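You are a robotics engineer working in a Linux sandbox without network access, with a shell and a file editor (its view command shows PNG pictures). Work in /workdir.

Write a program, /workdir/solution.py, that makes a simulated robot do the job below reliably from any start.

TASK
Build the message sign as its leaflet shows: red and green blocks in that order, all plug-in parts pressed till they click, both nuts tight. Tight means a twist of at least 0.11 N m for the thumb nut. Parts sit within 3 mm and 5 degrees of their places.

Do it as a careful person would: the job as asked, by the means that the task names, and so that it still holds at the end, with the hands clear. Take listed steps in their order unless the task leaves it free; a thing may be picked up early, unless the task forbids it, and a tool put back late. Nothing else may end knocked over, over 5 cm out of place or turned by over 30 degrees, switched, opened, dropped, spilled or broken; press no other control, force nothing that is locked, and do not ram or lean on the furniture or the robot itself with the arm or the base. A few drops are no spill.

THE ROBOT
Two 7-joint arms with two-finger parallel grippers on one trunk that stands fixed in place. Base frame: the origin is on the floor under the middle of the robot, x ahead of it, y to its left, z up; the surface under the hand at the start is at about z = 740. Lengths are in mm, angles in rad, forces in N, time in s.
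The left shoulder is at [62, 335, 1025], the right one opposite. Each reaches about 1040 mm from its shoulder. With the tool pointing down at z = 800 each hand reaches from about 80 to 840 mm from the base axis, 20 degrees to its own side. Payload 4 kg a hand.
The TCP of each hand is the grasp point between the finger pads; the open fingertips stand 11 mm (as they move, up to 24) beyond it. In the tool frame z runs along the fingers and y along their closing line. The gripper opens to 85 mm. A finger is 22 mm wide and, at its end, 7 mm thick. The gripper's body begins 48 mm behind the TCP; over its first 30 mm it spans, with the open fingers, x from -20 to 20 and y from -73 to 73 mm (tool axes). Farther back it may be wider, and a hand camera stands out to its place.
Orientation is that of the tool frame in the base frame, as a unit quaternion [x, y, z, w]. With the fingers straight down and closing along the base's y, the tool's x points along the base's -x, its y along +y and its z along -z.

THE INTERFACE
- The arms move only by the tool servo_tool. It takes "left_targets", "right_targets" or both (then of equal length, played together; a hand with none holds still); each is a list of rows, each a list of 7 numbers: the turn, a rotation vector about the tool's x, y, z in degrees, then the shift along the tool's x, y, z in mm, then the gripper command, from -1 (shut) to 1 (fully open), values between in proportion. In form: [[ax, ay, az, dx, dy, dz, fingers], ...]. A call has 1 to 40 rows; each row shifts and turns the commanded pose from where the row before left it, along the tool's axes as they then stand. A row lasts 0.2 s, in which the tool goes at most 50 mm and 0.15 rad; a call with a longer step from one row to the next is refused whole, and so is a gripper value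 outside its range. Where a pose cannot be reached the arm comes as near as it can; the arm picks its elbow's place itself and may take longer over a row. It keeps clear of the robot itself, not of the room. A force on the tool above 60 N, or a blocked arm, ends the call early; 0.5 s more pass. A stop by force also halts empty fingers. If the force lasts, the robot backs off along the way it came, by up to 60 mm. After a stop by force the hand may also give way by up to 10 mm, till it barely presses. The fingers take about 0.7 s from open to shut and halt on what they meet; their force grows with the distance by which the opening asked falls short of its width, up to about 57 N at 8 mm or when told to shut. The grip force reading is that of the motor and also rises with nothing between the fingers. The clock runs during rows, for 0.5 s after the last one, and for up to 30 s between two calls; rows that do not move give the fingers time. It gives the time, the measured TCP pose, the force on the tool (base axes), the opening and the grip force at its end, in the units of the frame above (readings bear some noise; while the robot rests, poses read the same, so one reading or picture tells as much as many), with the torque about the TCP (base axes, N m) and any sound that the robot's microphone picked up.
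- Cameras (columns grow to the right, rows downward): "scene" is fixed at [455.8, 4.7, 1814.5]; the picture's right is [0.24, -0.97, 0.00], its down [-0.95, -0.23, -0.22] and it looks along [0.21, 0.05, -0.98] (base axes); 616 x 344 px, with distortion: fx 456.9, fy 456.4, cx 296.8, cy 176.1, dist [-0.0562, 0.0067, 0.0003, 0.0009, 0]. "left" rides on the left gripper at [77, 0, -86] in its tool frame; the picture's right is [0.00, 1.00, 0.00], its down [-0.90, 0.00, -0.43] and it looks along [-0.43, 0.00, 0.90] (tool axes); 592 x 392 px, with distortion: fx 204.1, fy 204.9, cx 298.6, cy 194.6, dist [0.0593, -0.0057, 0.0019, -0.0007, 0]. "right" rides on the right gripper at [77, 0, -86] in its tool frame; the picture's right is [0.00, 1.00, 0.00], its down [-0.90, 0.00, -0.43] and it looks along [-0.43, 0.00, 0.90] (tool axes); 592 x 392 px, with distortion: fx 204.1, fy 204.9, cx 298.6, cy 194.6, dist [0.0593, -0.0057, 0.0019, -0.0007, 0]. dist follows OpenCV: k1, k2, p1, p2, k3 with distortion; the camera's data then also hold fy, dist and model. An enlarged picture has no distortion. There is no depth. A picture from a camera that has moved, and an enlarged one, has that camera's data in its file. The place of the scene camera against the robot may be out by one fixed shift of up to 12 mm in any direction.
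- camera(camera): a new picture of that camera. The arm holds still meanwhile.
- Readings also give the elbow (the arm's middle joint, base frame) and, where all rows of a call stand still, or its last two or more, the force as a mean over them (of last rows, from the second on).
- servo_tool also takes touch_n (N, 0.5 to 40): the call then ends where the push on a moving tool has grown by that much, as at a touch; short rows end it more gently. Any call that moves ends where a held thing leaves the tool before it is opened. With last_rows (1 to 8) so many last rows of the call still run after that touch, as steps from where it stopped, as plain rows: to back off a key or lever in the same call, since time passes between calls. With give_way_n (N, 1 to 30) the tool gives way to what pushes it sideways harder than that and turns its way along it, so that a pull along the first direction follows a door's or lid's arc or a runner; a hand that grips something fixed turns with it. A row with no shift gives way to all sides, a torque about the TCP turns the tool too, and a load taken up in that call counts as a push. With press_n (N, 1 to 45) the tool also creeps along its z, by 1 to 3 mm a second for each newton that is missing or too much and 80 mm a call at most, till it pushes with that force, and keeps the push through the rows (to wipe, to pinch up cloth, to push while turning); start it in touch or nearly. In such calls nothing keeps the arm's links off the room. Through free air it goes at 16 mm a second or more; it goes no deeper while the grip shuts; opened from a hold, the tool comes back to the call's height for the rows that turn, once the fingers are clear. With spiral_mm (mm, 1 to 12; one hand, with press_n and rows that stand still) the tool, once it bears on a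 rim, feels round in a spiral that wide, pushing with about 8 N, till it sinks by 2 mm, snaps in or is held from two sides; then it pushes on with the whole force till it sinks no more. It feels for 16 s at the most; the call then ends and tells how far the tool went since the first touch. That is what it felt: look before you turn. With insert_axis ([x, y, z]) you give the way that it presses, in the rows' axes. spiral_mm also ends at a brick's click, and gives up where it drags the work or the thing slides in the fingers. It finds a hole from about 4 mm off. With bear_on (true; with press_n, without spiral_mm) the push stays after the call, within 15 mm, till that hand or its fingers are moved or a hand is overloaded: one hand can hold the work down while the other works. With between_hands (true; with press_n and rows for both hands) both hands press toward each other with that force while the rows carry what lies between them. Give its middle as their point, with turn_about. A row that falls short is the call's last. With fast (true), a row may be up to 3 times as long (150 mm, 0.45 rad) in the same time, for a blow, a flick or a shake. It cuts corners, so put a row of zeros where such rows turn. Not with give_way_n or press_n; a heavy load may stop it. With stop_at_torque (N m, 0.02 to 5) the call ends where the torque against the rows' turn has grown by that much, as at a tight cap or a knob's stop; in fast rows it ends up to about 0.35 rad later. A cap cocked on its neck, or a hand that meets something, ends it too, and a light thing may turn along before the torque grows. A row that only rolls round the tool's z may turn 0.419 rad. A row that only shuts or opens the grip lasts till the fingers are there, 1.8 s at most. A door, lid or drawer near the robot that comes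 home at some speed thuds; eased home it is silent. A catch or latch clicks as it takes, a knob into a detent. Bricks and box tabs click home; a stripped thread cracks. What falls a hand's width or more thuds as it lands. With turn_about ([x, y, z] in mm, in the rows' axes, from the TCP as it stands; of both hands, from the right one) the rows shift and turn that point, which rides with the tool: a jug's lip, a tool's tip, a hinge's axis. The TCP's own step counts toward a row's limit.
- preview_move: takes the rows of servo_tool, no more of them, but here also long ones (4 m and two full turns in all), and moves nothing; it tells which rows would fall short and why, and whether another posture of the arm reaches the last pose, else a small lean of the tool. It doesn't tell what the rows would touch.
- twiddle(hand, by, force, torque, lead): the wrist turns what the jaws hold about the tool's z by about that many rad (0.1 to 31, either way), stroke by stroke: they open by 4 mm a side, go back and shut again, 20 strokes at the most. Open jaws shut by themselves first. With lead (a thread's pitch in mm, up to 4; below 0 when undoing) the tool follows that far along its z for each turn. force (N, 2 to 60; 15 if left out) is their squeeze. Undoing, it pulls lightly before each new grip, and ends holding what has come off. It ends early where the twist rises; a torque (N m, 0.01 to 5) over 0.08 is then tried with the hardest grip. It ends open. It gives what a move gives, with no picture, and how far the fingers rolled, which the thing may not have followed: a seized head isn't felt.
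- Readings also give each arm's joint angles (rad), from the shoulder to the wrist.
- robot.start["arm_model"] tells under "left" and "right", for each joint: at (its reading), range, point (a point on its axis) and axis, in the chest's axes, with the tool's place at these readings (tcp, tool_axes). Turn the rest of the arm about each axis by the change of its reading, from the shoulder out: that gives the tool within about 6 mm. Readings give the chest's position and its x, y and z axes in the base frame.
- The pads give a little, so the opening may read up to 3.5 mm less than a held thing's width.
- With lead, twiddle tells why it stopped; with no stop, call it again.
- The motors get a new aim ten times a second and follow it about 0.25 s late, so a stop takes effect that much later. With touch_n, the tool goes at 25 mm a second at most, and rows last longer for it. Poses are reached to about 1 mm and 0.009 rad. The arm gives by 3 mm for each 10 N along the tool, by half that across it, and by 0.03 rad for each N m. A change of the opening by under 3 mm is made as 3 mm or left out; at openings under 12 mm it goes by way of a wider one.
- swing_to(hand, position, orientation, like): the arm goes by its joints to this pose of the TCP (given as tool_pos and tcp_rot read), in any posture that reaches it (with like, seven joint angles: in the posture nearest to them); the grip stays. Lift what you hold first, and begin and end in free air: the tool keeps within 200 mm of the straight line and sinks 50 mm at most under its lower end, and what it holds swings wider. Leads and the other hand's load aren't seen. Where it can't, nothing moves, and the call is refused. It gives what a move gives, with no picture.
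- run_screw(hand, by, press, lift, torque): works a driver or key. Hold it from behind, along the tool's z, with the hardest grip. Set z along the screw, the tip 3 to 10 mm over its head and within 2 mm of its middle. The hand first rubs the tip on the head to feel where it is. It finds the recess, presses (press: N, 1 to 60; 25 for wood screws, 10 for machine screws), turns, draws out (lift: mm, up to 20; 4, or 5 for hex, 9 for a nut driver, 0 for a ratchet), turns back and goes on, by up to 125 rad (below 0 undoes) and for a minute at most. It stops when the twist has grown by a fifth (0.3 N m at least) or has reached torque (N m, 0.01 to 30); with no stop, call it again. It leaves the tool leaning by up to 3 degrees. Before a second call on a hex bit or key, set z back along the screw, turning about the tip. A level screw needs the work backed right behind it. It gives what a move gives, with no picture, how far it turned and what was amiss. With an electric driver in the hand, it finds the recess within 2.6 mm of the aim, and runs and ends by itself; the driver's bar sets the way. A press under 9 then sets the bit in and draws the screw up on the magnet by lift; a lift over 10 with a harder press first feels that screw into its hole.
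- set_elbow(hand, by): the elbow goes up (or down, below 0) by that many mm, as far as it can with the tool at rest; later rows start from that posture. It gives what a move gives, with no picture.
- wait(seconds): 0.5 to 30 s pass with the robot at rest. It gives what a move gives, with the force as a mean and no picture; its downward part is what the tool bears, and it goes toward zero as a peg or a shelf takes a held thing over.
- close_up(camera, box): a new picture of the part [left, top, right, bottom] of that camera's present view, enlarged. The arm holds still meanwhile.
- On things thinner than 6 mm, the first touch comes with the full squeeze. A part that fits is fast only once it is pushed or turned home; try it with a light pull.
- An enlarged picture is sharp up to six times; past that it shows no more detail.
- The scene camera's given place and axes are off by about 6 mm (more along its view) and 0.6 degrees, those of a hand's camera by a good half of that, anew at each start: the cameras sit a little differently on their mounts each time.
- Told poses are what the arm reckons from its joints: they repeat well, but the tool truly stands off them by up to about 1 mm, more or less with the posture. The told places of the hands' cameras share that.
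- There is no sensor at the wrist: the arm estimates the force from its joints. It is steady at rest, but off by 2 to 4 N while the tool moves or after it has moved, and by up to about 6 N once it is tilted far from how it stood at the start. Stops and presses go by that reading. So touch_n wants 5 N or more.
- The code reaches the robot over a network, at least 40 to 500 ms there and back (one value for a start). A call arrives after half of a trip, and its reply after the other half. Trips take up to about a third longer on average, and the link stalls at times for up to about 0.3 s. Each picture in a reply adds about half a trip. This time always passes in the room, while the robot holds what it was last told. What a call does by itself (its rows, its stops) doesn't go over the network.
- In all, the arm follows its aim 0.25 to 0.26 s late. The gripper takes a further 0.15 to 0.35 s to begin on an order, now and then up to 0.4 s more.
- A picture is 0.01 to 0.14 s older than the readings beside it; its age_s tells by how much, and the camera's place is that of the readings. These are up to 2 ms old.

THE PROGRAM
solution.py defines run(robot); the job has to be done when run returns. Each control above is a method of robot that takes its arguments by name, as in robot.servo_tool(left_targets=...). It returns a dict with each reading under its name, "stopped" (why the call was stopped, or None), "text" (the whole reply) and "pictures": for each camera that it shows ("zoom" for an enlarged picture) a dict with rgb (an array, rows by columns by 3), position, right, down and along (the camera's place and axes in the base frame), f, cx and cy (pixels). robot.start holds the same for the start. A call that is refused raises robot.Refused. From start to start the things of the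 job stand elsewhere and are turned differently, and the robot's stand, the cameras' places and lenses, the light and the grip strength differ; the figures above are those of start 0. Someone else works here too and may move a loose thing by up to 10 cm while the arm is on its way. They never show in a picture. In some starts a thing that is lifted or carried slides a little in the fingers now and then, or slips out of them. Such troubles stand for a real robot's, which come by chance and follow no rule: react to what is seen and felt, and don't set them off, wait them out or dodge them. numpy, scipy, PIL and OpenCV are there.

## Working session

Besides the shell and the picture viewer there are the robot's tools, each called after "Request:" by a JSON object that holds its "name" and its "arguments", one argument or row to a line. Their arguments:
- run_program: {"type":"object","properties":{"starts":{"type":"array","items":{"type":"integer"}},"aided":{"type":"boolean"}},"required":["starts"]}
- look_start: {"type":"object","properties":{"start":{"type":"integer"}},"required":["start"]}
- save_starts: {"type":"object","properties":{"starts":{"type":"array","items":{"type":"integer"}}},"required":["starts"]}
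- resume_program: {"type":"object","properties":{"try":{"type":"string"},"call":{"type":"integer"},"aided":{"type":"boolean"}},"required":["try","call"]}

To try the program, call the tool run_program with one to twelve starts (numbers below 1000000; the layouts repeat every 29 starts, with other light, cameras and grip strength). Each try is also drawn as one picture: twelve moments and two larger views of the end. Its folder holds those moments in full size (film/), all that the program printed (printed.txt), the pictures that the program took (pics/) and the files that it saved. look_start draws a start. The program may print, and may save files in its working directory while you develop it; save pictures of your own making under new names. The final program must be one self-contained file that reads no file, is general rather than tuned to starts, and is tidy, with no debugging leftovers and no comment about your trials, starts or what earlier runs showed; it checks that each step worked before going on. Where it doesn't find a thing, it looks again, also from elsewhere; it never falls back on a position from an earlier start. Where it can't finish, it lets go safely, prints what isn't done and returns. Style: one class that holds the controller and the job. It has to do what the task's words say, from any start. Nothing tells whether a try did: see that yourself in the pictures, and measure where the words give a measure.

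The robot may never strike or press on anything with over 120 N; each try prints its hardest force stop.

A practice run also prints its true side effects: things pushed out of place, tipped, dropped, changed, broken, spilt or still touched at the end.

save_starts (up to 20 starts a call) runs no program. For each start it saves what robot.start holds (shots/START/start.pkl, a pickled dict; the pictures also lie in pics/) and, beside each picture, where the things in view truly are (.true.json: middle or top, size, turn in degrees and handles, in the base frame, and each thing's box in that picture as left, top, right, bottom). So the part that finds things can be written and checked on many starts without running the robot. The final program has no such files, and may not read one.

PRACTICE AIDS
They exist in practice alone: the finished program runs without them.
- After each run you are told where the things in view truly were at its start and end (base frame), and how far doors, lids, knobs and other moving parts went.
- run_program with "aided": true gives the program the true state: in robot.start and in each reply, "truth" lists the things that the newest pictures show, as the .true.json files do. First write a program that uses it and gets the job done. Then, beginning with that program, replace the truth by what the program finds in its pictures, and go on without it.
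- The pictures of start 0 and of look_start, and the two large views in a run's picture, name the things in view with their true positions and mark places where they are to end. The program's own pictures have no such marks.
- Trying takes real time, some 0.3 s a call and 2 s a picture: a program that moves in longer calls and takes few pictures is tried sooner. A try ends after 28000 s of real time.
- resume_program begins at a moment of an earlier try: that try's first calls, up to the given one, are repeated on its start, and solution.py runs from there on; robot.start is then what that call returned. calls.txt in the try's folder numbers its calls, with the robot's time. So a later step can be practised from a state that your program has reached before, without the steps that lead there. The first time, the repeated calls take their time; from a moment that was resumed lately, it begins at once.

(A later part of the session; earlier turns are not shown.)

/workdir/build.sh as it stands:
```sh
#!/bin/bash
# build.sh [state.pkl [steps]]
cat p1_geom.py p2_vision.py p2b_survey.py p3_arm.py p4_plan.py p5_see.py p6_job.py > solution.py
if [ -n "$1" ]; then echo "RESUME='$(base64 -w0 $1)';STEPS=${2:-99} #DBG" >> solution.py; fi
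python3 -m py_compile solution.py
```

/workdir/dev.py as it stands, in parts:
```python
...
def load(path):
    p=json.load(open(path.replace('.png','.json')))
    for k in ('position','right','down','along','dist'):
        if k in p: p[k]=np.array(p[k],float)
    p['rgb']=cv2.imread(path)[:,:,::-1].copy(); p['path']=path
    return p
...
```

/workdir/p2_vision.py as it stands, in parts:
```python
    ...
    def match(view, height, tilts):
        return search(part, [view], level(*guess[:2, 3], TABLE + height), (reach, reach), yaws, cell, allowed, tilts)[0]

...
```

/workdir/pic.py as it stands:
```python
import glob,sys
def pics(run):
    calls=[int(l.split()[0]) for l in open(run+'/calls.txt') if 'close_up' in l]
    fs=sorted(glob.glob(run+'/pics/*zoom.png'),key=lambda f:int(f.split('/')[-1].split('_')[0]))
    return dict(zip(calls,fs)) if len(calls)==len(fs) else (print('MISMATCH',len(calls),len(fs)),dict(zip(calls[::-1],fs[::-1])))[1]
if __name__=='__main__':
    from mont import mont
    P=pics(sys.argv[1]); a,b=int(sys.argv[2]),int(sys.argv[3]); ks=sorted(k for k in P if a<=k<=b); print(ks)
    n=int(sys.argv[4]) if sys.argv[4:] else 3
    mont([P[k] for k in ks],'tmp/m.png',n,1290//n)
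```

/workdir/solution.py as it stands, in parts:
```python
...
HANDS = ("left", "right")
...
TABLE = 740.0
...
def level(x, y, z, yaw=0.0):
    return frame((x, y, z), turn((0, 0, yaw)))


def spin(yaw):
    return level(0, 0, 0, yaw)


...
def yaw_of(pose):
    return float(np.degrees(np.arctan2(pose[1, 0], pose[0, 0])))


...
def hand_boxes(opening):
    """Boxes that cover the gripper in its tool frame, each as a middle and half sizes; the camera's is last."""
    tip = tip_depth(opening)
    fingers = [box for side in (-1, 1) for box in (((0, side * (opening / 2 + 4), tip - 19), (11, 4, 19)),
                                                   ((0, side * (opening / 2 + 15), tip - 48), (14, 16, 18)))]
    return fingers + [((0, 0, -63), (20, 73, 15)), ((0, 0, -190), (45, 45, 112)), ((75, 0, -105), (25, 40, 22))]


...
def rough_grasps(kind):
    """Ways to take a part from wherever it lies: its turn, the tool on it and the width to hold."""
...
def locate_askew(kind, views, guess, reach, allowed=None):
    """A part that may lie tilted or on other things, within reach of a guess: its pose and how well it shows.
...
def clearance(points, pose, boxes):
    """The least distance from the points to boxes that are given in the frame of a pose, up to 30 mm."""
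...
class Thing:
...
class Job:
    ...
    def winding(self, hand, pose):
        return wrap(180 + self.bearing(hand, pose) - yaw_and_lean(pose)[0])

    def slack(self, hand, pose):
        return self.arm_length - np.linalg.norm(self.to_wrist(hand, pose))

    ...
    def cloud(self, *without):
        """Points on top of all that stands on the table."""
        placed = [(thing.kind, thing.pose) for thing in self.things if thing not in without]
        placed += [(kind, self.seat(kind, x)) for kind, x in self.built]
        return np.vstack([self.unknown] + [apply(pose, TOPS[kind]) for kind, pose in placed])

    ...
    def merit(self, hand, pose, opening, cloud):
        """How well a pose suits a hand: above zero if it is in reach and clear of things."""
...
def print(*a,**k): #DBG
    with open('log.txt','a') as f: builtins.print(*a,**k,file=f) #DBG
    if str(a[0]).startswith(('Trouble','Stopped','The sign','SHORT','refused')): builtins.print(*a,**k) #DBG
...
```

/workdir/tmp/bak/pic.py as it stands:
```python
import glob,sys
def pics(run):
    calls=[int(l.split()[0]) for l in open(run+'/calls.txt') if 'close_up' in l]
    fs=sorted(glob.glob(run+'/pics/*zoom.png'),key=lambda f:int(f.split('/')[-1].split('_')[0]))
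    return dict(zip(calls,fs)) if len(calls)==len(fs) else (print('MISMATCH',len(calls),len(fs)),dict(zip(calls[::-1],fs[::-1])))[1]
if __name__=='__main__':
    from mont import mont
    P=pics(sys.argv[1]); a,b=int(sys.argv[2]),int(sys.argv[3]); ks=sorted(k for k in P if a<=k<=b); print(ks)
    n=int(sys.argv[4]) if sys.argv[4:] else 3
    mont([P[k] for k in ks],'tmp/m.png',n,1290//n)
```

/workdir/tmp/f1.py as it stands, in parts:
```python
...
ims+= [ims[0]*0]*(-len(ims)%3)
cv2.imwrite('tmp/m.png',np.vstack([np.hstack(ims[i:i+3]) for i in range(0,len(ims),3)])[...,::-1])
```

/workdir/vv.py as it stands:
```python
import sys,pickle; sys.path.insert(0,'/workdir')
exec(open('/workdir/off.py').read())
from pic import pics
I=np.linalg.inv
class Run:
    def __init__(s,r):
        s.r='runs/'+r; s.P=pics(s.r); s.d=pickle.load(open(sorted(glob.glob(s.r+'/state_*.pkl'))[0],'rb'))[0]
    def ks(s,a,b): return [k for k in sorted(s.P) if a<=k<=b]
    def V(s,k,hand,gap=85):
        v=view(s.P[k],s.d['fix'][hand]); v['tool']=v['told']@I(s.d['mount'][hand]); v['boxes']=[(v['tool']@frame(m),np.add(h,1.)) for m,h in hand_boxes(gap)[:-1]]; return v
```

```bash
cd /workdir; for s in 101 102 106; do echo "#### $s"; sed -n '/INJECT/,$p' runs/056_start$s/log.txt | grep -E "INJECT|FALLEN|TRUTH|pick|gap|Trouble|put|drag|taken" | cut -c1-150 | head -32; done; cat > tmp/f3.py <<'E'
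from vv import *
ims=[]
for f in sys.argv[1:]:
    kind,spot,views,others,T=pickle.load(open(f,'rb'))
    for v in views:
        im=np.ascontiguousarray(v['rgb']).copy(); im=cv2.resize(im,(500,330)); cv2.putText(im,f[5:]+' '+kind,(3,14),0,.5,(255,255,0),1); ims.append(im)
    ims+= [ims[0]*0]*(-len(ims)%3)
cv2.imwrite('tmp/m.png',np.vstack([np.hstack(ims[i:i+3]) for i in range(0,len(ims),3)])[...,::-1])
E
ls -v runs/056*/fall*; ./px tmp/f3.py $(ls -v runs/056_start101/fall*|sed -n 2p) $(ls -v runs/056_start102/fall*|sed -n 3p) $(ls -v runs/056_start106/fall*|sed -n 2,3p)
```

```text
#### 101
INJECT surround 1
Trouble: the surround slipped.
  FALLEN surround 0.74 [ 540.1 -135.   740.2] 85.6 [ 0.2 -1.7] spot [ 542. -134.]
  TRUTH [([539.0, -135.0, 752.0], [344.0, 58.0, 24.0])] found mid [ 540.1 -135.   752. ]
pick surround left 9.2 0 [ 0.5 -0.1  0. ] None
  taken 0.97 [ 0.13  0.2  -0.  ] [0.   0.03 0.07]
drag left True [ 0.6  0.8 -0.3]
pick window left 8.3 0 [-0.2 -0.1  0.2] None
  taken 1.0 [ 0.39  0.02 -0.  ] [-0.    0.02  0.1 ]
INJECT window 4
Trouble: the window slipped.
  FALLEN window 0.55 [641.8  24.8 766.9] 83.2 [-0.3 -3.8] spot [656. 123.]
  TRUTH [([704.0, 154.0, 762.0], [344.0, 58.0, 3.0])] found mid [641.7  24.8 768.4]
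pick window left 5.4 0 [ 0.7  0.1 -0.5] None
  gap 0.0
Trouble: the fingers missed the window.
  FALLEN window 0.64 [666.9  14.9 766.3] 89.4 [-0.1  4.4] spot [642.  25.]
  TRUTH [([715.0, 145.0, 758.0], [344.0, 58.0, 3.0])] found mid [667.   14.9 767.8]
pick window left 4.5 0 [-0.2  0.  -0.3] None
  gap 0.0
Trouble: the fingers missed the window.
  FALLEN window 0.61 [658.6  19.1 770. ] 89.4 [-0.6 -0.2] spot [667.  15.]
  TRUTH [([711.0, 147.0, 760.0], [344.0, 58.0, 3.0])] found mid [658.6  19.1 771.5]
pick window left 3.6 0 [ 0.3 -0.1 -0.1] None
  gap 0.0
Trouble: the fingers missed the window.
Trouble: the window is not where it was seen.
Trouble: the window is not where it was seen.
Trouble: the window is not where it was seen.
Trouble: the window is not where it was seen.
Trouble: the window is not where it was seen.
#### 102
INJECT surround 1
Trouble: the surround slipped.
  FALLEN surround 0.78 [ 570.5 -213.7  740.1] 92.1 [ 0. -0.] spot [ 573. -204.]
  TRUTH [([570.0, -216.0, 752.0], [344.0, 58.0, 24.0])] found mid [ 570.5 -213.7  752. ]
pick surround left 8.4 0 [-0.   0.  -0.5] None
  taken 1.0 [-1.36 -0.11  0.01] [-0.   -0.01 -0.07]
drag left True [0.2 0.3 0.3]
pick window left 8.2 0 [ 0.1  0.1 -0.6] None
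  taken 0.99 [-0.73  0.   -0.  ] [ 0.    0.02 -0.03]
INJECT window 1
Trouble: the window slipped.
  FALLEN window 0.76 [738.  164.4 753.9] 91.6 [-0.  0.] spot [746. 172.]
  TRUTH [([738.0, 163.0, 755.0], [344.0, 58.0, 3.0])] found mid [738.  164.4 755.4]
pick window left 9.3 0 [ 0.2  0.2 -0.5] None
  taken 0.96 [-1.83 -0.14 -0.  ] [-0.    0.02 -0.2 ]
drag left True [-0.2  0.3 -0.4]
pick holder right 10.0 0 [ 0.  -0.1 -0.1] None
  taken 0.86 [ 0.82 -0.97  0.  ] [ 0.05 -0.02  0.11]
  put holder 0.3 0.2
drag right True [ 0.8 -0.2  0.5]
pick bezel right 8.3 0 [ 0.  -0.  -0.8] None
  taken 0.64 [ 1.33 -0.06  0.  ] [-0.   -0.01 -0.15]
INJECT bezel 3
Trouble: the bezel slipped.
  FALLEN bezel 0.75 [ 721.9 -239.8  764. ] 81.7 [ 4.7 22.1] spot [ 708. -218.]
  TRUTH [([723.0, -241.0, 766.0], [344.0, 58.0, 5.0])] found mid [ 722.8 -240.2  766.3]
Trouble: the bezel cannot be taken where it lies.
  FALLEN bezel 0.75 [ 722.  -239.6  764.2] 81.7 [ 4.4 22. ] spot [ 722. -240.]
  TRUTH [([723.0, -241.0, 766.0], [344.0, 58.0, 5.0])] found mid [ 722.9 -239.9  766.5]
Trouble: the bezel cannot be taken where it lies.
  FALLEN bezel 0.73 [ 722.  -239.3  763.1] 81.6 [ 4.6 21.3] spot [ 722. -240.]
  TRUTH [([723.0, -241.0, 766.0], [344.0, 58.0, 5.0])] found mid [ 722.9 -239.7  765.5]
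#### 106
INJECT surround 2
Trouble: the surround slipped.
  FALLEN surround 0.87 [ 444.  -212.   740.4] 86.5 [0. 0.] spot [ 458. -168.]
  TRUTH [([446.0, -212.0, 752.0], [344.0, 58.0, 24.0])] found mid [ 444. -212.  752.]
pick surround right 9.6 0 [0.5 0.  0.4] None
  taken 0.85 [ 0.47 -0.17  0.01] [-0.01 -0.01  0.43]
pick window left 9.3 0 [-0.4  0.  -0.5] None
  taken 1.0 [-0.47  0.03 -0.01] [-0.    0.04  0.15]
INJECT window 7
Trouble: the window slipped.
  FALLEN window 0.87 [498.3 -79.8 749.4] 87.5 [-2.7 -0.3] spot [494. -89.]
  TRUTH [([500.0, -79.0, 751.0], [344.0, 58.0, 3.0])] found mid [498.3 -79.8 750.9]
pick window left 6.5 0 [ 0.3  0.7 -0.1] None
  gap 0.0
Trouble: the fingers missed the window.
  FALLEN window 0.84 [505.7 -81.1 748.8] 83.5 [-3.3 -0.4] spot [498. -80.]
  TRUTH [([507.0, -82.0, 751.0], [344.0, 58.0, 3.0])] found mid [505.7 -81.  750.3]
Trouble: the window cannot be taken where it lies.
  FALLEN window 0.74 [506.2 -80.4 749.8] 83.4 [-3.9 -0.1] spot [506. -81.]
  TRUTH [([507.0, -82.0, 751.0], [344.0, 58.0, 3.0])] found mid [506.2 -80.3 751.3]
Trouble: the window cannot be taken where it lies.
Trouble: the rest is no longer there.
Trouble: the rest is no longer there.
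Trouble: the rest is no longer there.
Trouble: the rest is no longer there.
Trouble: the rest is no longer there.
runs/056_start101/fall_365.pkl
runs/056_start101/fall_436.pkl
runs/056_start101/fall_454.pkl
runs/056_start101/fall_474.pkl
runs/056_start102/fall_433.pkl
runs/056_start102/fall_502.pkl
runs/056_start102/fall_608.pkl
runs/056_start102/fall_618.pkl
runs/056_start102/fall_626.pkl
runs/056_start106/fall_366.pkl
runs/056_start106/fall_434.pkl
runs/056_start106/fall_451.pkl
runs/056_start106/fall_462.pkl
```

View /workdir/tmp/m.png

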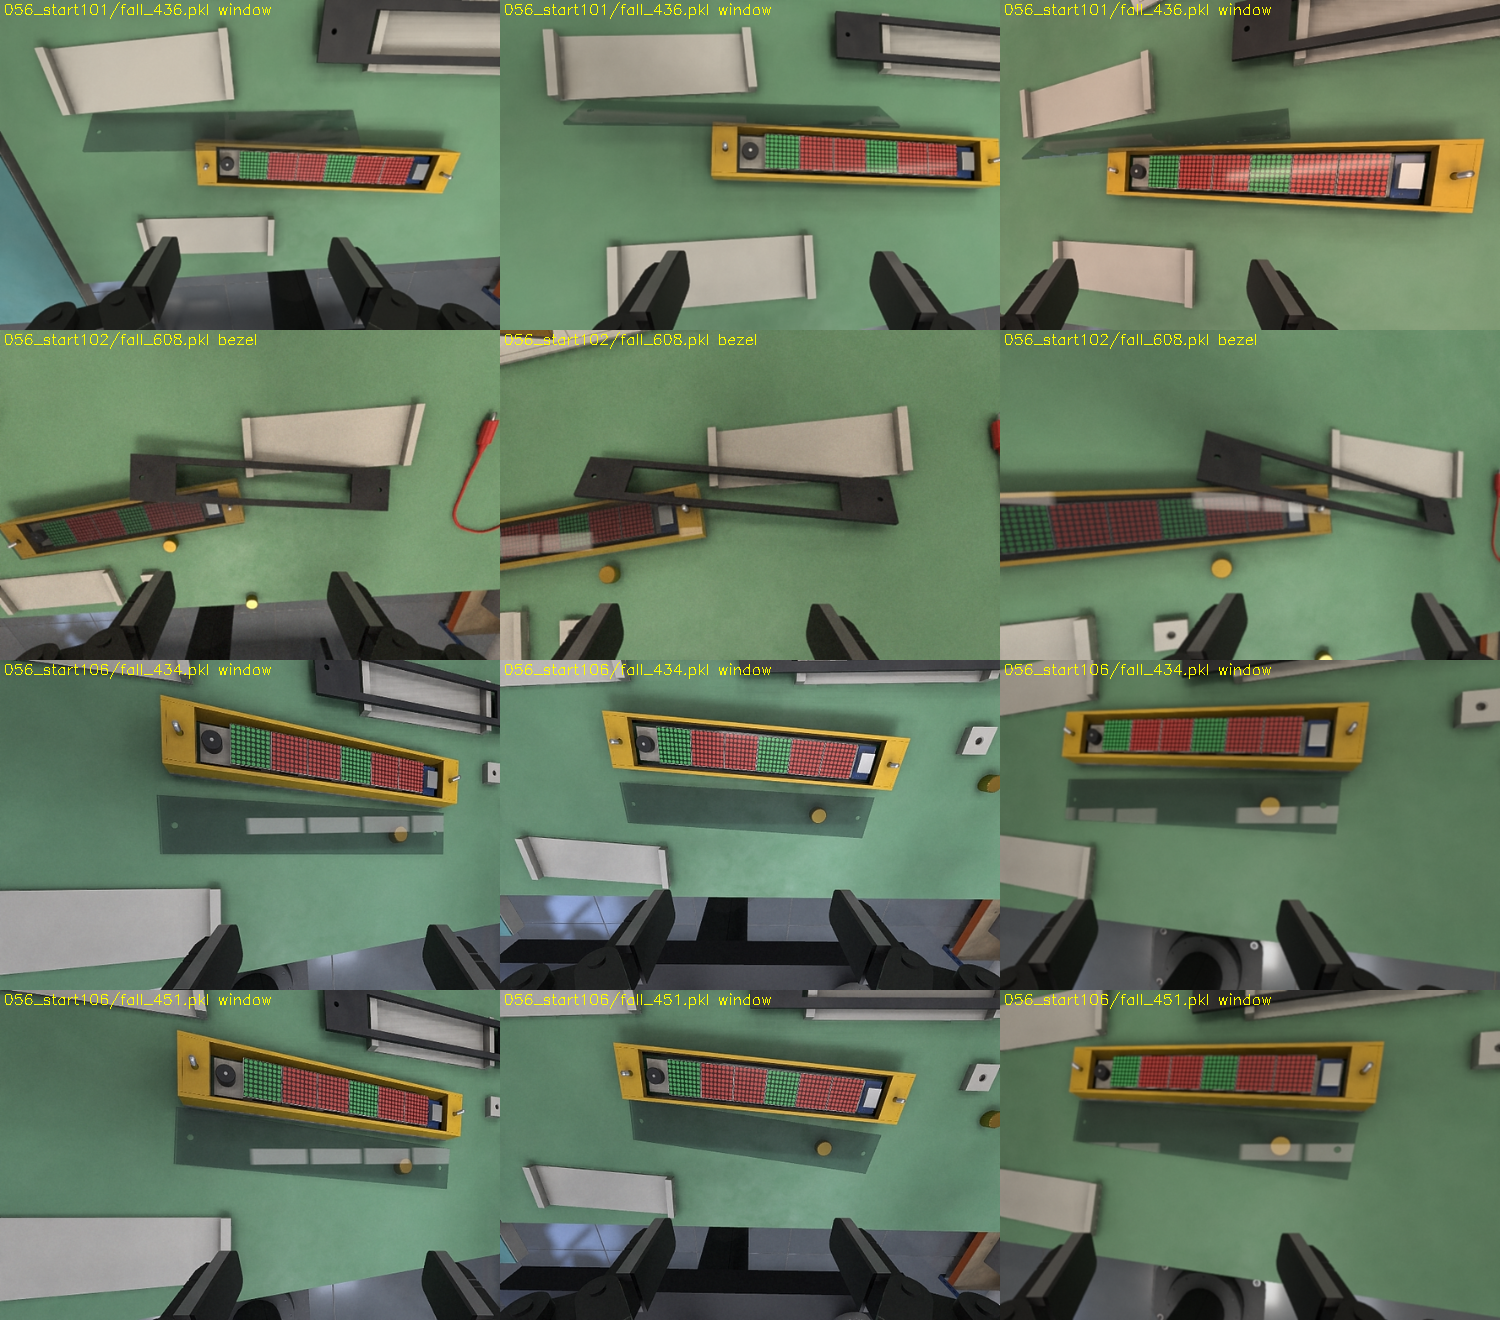

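```bash
cd /workdir; ./build.sh; cat > tmp/job.py <<'E'
import sys,pickle,builtins,glob,os
src=open('/workdir/solution.py').read()
exec(src); print=builtins.print
np.set_printoptions(suppress=True,precision=2,linewidth=170)
def job(f):
    d,things,plate,left=pickle.load(open(f,'rb')); j=Job.__new__(Job); j.__dict__.update(d); j.things=[Thing(k,p) for k,p,_ in things]; j.plate=Thing('plate',plate); j.pulled={}; j.held={}; j.fallen=None; return j
E
ls -v runs/056_start102/state*|tail -6|head -3; cat > tmp/g1.py <<'E'
exec(open('/workdir/tmp/job.py').read())
j=job(sorted(glob.glob('runs/056_start102/state_6*.pkl'))[0])
print([(t.kind,t.pose[:3,3].round()) for t in j.things]); print(j.homes['bezel'][:3,3],yaw_of(j.homes['bezel']))
kind,spot,views,others,T=pickle.load(open('runs/056_start102/fall_608.pkl','rb'))
pose,ag=locate_askew(kind,views,level(*spot[:2,3],TABLE,yaw_of(spot)),115)
j.things=[t for t in j.things if t.kind!=kind]; cloud=j.cloud()
print(pose.round(2))
for yaw,tool,w in rough_grasps(kind):
  for hand in HANDS:
    g=pose@spin(yaw)@tool; b=hand_boxes(w+8)
    print(yaw,tool[0,3],hand,'slack',round(j.slack(hand,g)),'wind',round(j.winding(hand,g)),'clear',round(clearance(cloud,g,b),1),round(j.merit(hand,g,w+8,cloud),1),'home',round(j.merit(hand,j.homes[kind]@spin(yaw)@tool,w+8,cloud),1))
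E
./px tmp/g1.py
```

```text
runs/056_start102/state_553.pkl
runs/056_start102/state_652.pkl
runs/056_start102/state_680.pkl
[('surround', array([ 566., -244.,  740.])), ('plate', array([714., -34., 740.])), ('board', array([552., 142., 754.])), ('rest', array([552., 142., 740.])), ('bezel', array([ 862., -234.,  754.])), ('rest', array([ 862., -234.,  740.])), ('window', array([864., 206., 754.])), ('rest', array([864., 206., 740.])), ('red', array([782., 326., 740.])), ('red', array([712., 213., 740.])), ('red', array([ 644., -252.,  740.])), ('red', array([651., 232., 740.])), ('green', array([ 673., -344.,  740.])), ('green', array([655., 302., 740.])), ('card', array([ 763., -237.,  740.])), ('buzzer', array([ 726., -454.,  740.])), ('nut', array([634., -82., 740.])), ('nut', array([ 506., -204.,  740.])), ('holder', array([ 741., -318.,  740.]))]Traceback (most recent call last):
  File "/workdir/tmp/g1.py", line 3, in <module>
    print([(t.kind,t.pose[:3,3].round()) for t in j.things]); print(j.homes['bezel'][:3,3],yaw_of(j.homes['bezel']))
                                                                    ~~~~~~~^^^^^^^^^
KeyError: 'bezel'
```

```bash
cd /workdir; sed -i 's/state_6\*.pkl/state_65*.pkl/' tmp/g1.py; ./px tmp/g1.py
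```

```text
[('rest', array([552., 142., 740.])), ('rest', array([ 766., -323.,  740.])), ('rest', array([864., 207., 740.])), ('bezel', array([ 724., -241.,  754.])), ('rest', array([ 724., -241.,  740.])), ('nut', array([634., -84., 740.])), ('nut', array([ 506., -204.,  740.])), ('holder', array([564., -33., 740.]))]
[ 769.83 -323.7   754.  ] 88.58883415552523
   rough [0.33 0.24 0.37 0.37 0.45 0.74 0.74 0.74 0.75 0.75 0.75 0.73 0.39 0.39 0.37]
   rough [0.32 0.34 0.41 0.74 0.73 0.74 0.74 0.74 0.42 0.28 0.26 0.28 0.25 0.21 0.18]
   rough [0.36 0.33 0.4  0.74 0.74 0.74 0.74 0.74 0.54 0.52 0.7  0.67 0.63 0.37 0.34]
[[   0.14   -0.92    0.37  721.91]
 [   0.99    0.1    -0.13 -239.83]
 [   0.08    0.39    0.92  763.96]
 [   0.      0.      0.      1.  ]]
0 0.0 left slack -266 wind -121 clear 6.6 -1.0 home -1.0
0 0.0 right slack -53 wind -79 clear 6.6 -1.0 home 8.3
0 35.0 left slack -249 wind -119 clear -1.1 -1.0 home -1.0
0 35.0 right slack -61 wind -76 clear -1.1 -1.0 home 8.3
0 70.0 left slack -233 wind -117 clear 8.0 -1.0 home -1.0
0 70.0 right slack -71 wind -74 clear 8.0 -1.0 home 8.1
0 -35.0 left slack -283 wind -122 clear 3.9 -1.0 home -1.0
0 -35.0 right slack -46 wind -81 clear 3.9 -1.0 home 2.8
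180 0.0 left slack -266 wind 59 clear 6.6 -1.0 home -1.0
180 0.0 right slack -53 wind 101 clear 6.6 -1.0 home 8.3
180 35.0 left slack -283 wind 58 clear 3.9 -1.0 home -1.0
180 35.0 right slack -46 wind 99 clear 3.9 -1.0 home 2.8
180 70.0 left slack -302 wind 56 clear 1.1 -1.0 home -1.0
180 70.0 right slack -41 wind 96 clear 1.1 -1.0 home 8.3
180 -35.0 left slack -249 wind 61 clear -1.1 -1.0 home -1.0
180 -35.0 right slack -61 wind 104 clear -1.1 -1.0 home 8.2
```

```bash
cd /workdir; python3 - <<'E'
import re,glob,collections
import numpy as np
L=collections.defaultdict(list)
for f in glob.glob('runs/04[38]*/log.txt')+glob.glob('runs/053*/log.txt')+glob.glob('runs/034*/log.txt'):
    t=open(f).read().split('\n')
    for i,l in enumerate(t):
        m=re.match(r'pick (\w+)',l)
        if m and t[i+1].startswith('  taken'):
            k=m.group(1); loc=[x for x in t[max(0,i-4):i] if x.startswith('  locate '+k)]
            if len(loc)>=2 and k!='board': L[k].append([float(x) for x in loc[-2].split()[2:4]+loc[-1].split()[2:4]])
for k,v in L.items():
    v=np.array(v); print(k,len(v),'inspect score',np.sort(v[:,0])[:4],'agree',np.sort(v[:,1])[:5],'| last',np.sort(v[:,2])[:2],np.sort(v[:,3])[:3])
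E
```

```text
green 74 inspect score [0.62 0.64 0.67 0.67] agree [1. 1. 1. 1. 1.] | last [0.77 0.78] [1. 1. 1.]
red 171 inspect score [0.69 0.7  0.71 0.72] agree [0.98 0.98 0.99 0.99 0.99] | last [0.81 0.81] [1. 1. 1.]
buzzer 44 inspect score [0.52 0.84 0.85 0.85] agree [0.53 0.96 0.96 0.96 0.96] | last [0.48 0.81] [0.55 0.91 0.95]
card 35 inspect score [0.67 0.67 0.68 0.69] agree [0.78 0.79 0.81 0.88 0.88] | last [0.61 0.65] [0.69 0.72 0.75]
surround 33 inspect score [0.54 0.88 0.88 0.89] agree [0.6  0.9  0.93 0.93 0.95] | last [0.67 0.89] [0.49 0.61 0.63]
window 32 inspect score [0.56 0.56 0.57 0.61] agree [0.76 0.79 0.79 0.8  0.81] | last [0.49 0.5 ] [0.69 0.71 0.71]
bezel 30 inspect score [0.69 0.7  0.71 0.72] agree [0.8  0.81 0.81 0.81 0.82] | last [0.69 0.7 ] [0.8 0.9 0.9]
nut 74 inspect score [0.79 0.8  0.8  0.81] agree [0.55 0.61 0.62 0.64 0.66] | last [0.74 0.76] [0.5  0.55 0.56]
plate 11 inspect score [0.72 0.74 0.74 0.74] agree [0.97 0.97 0.97 0.97 0.97] | last [0.73 0.74] [0.89 0.94 0.97]
holder 4 inspect score [0.91 0.91 0.92 0.92] agree [0.91 0.93 0.94 0.98] | last [0.91 0.91] [0.92 0.92 0.94]
```

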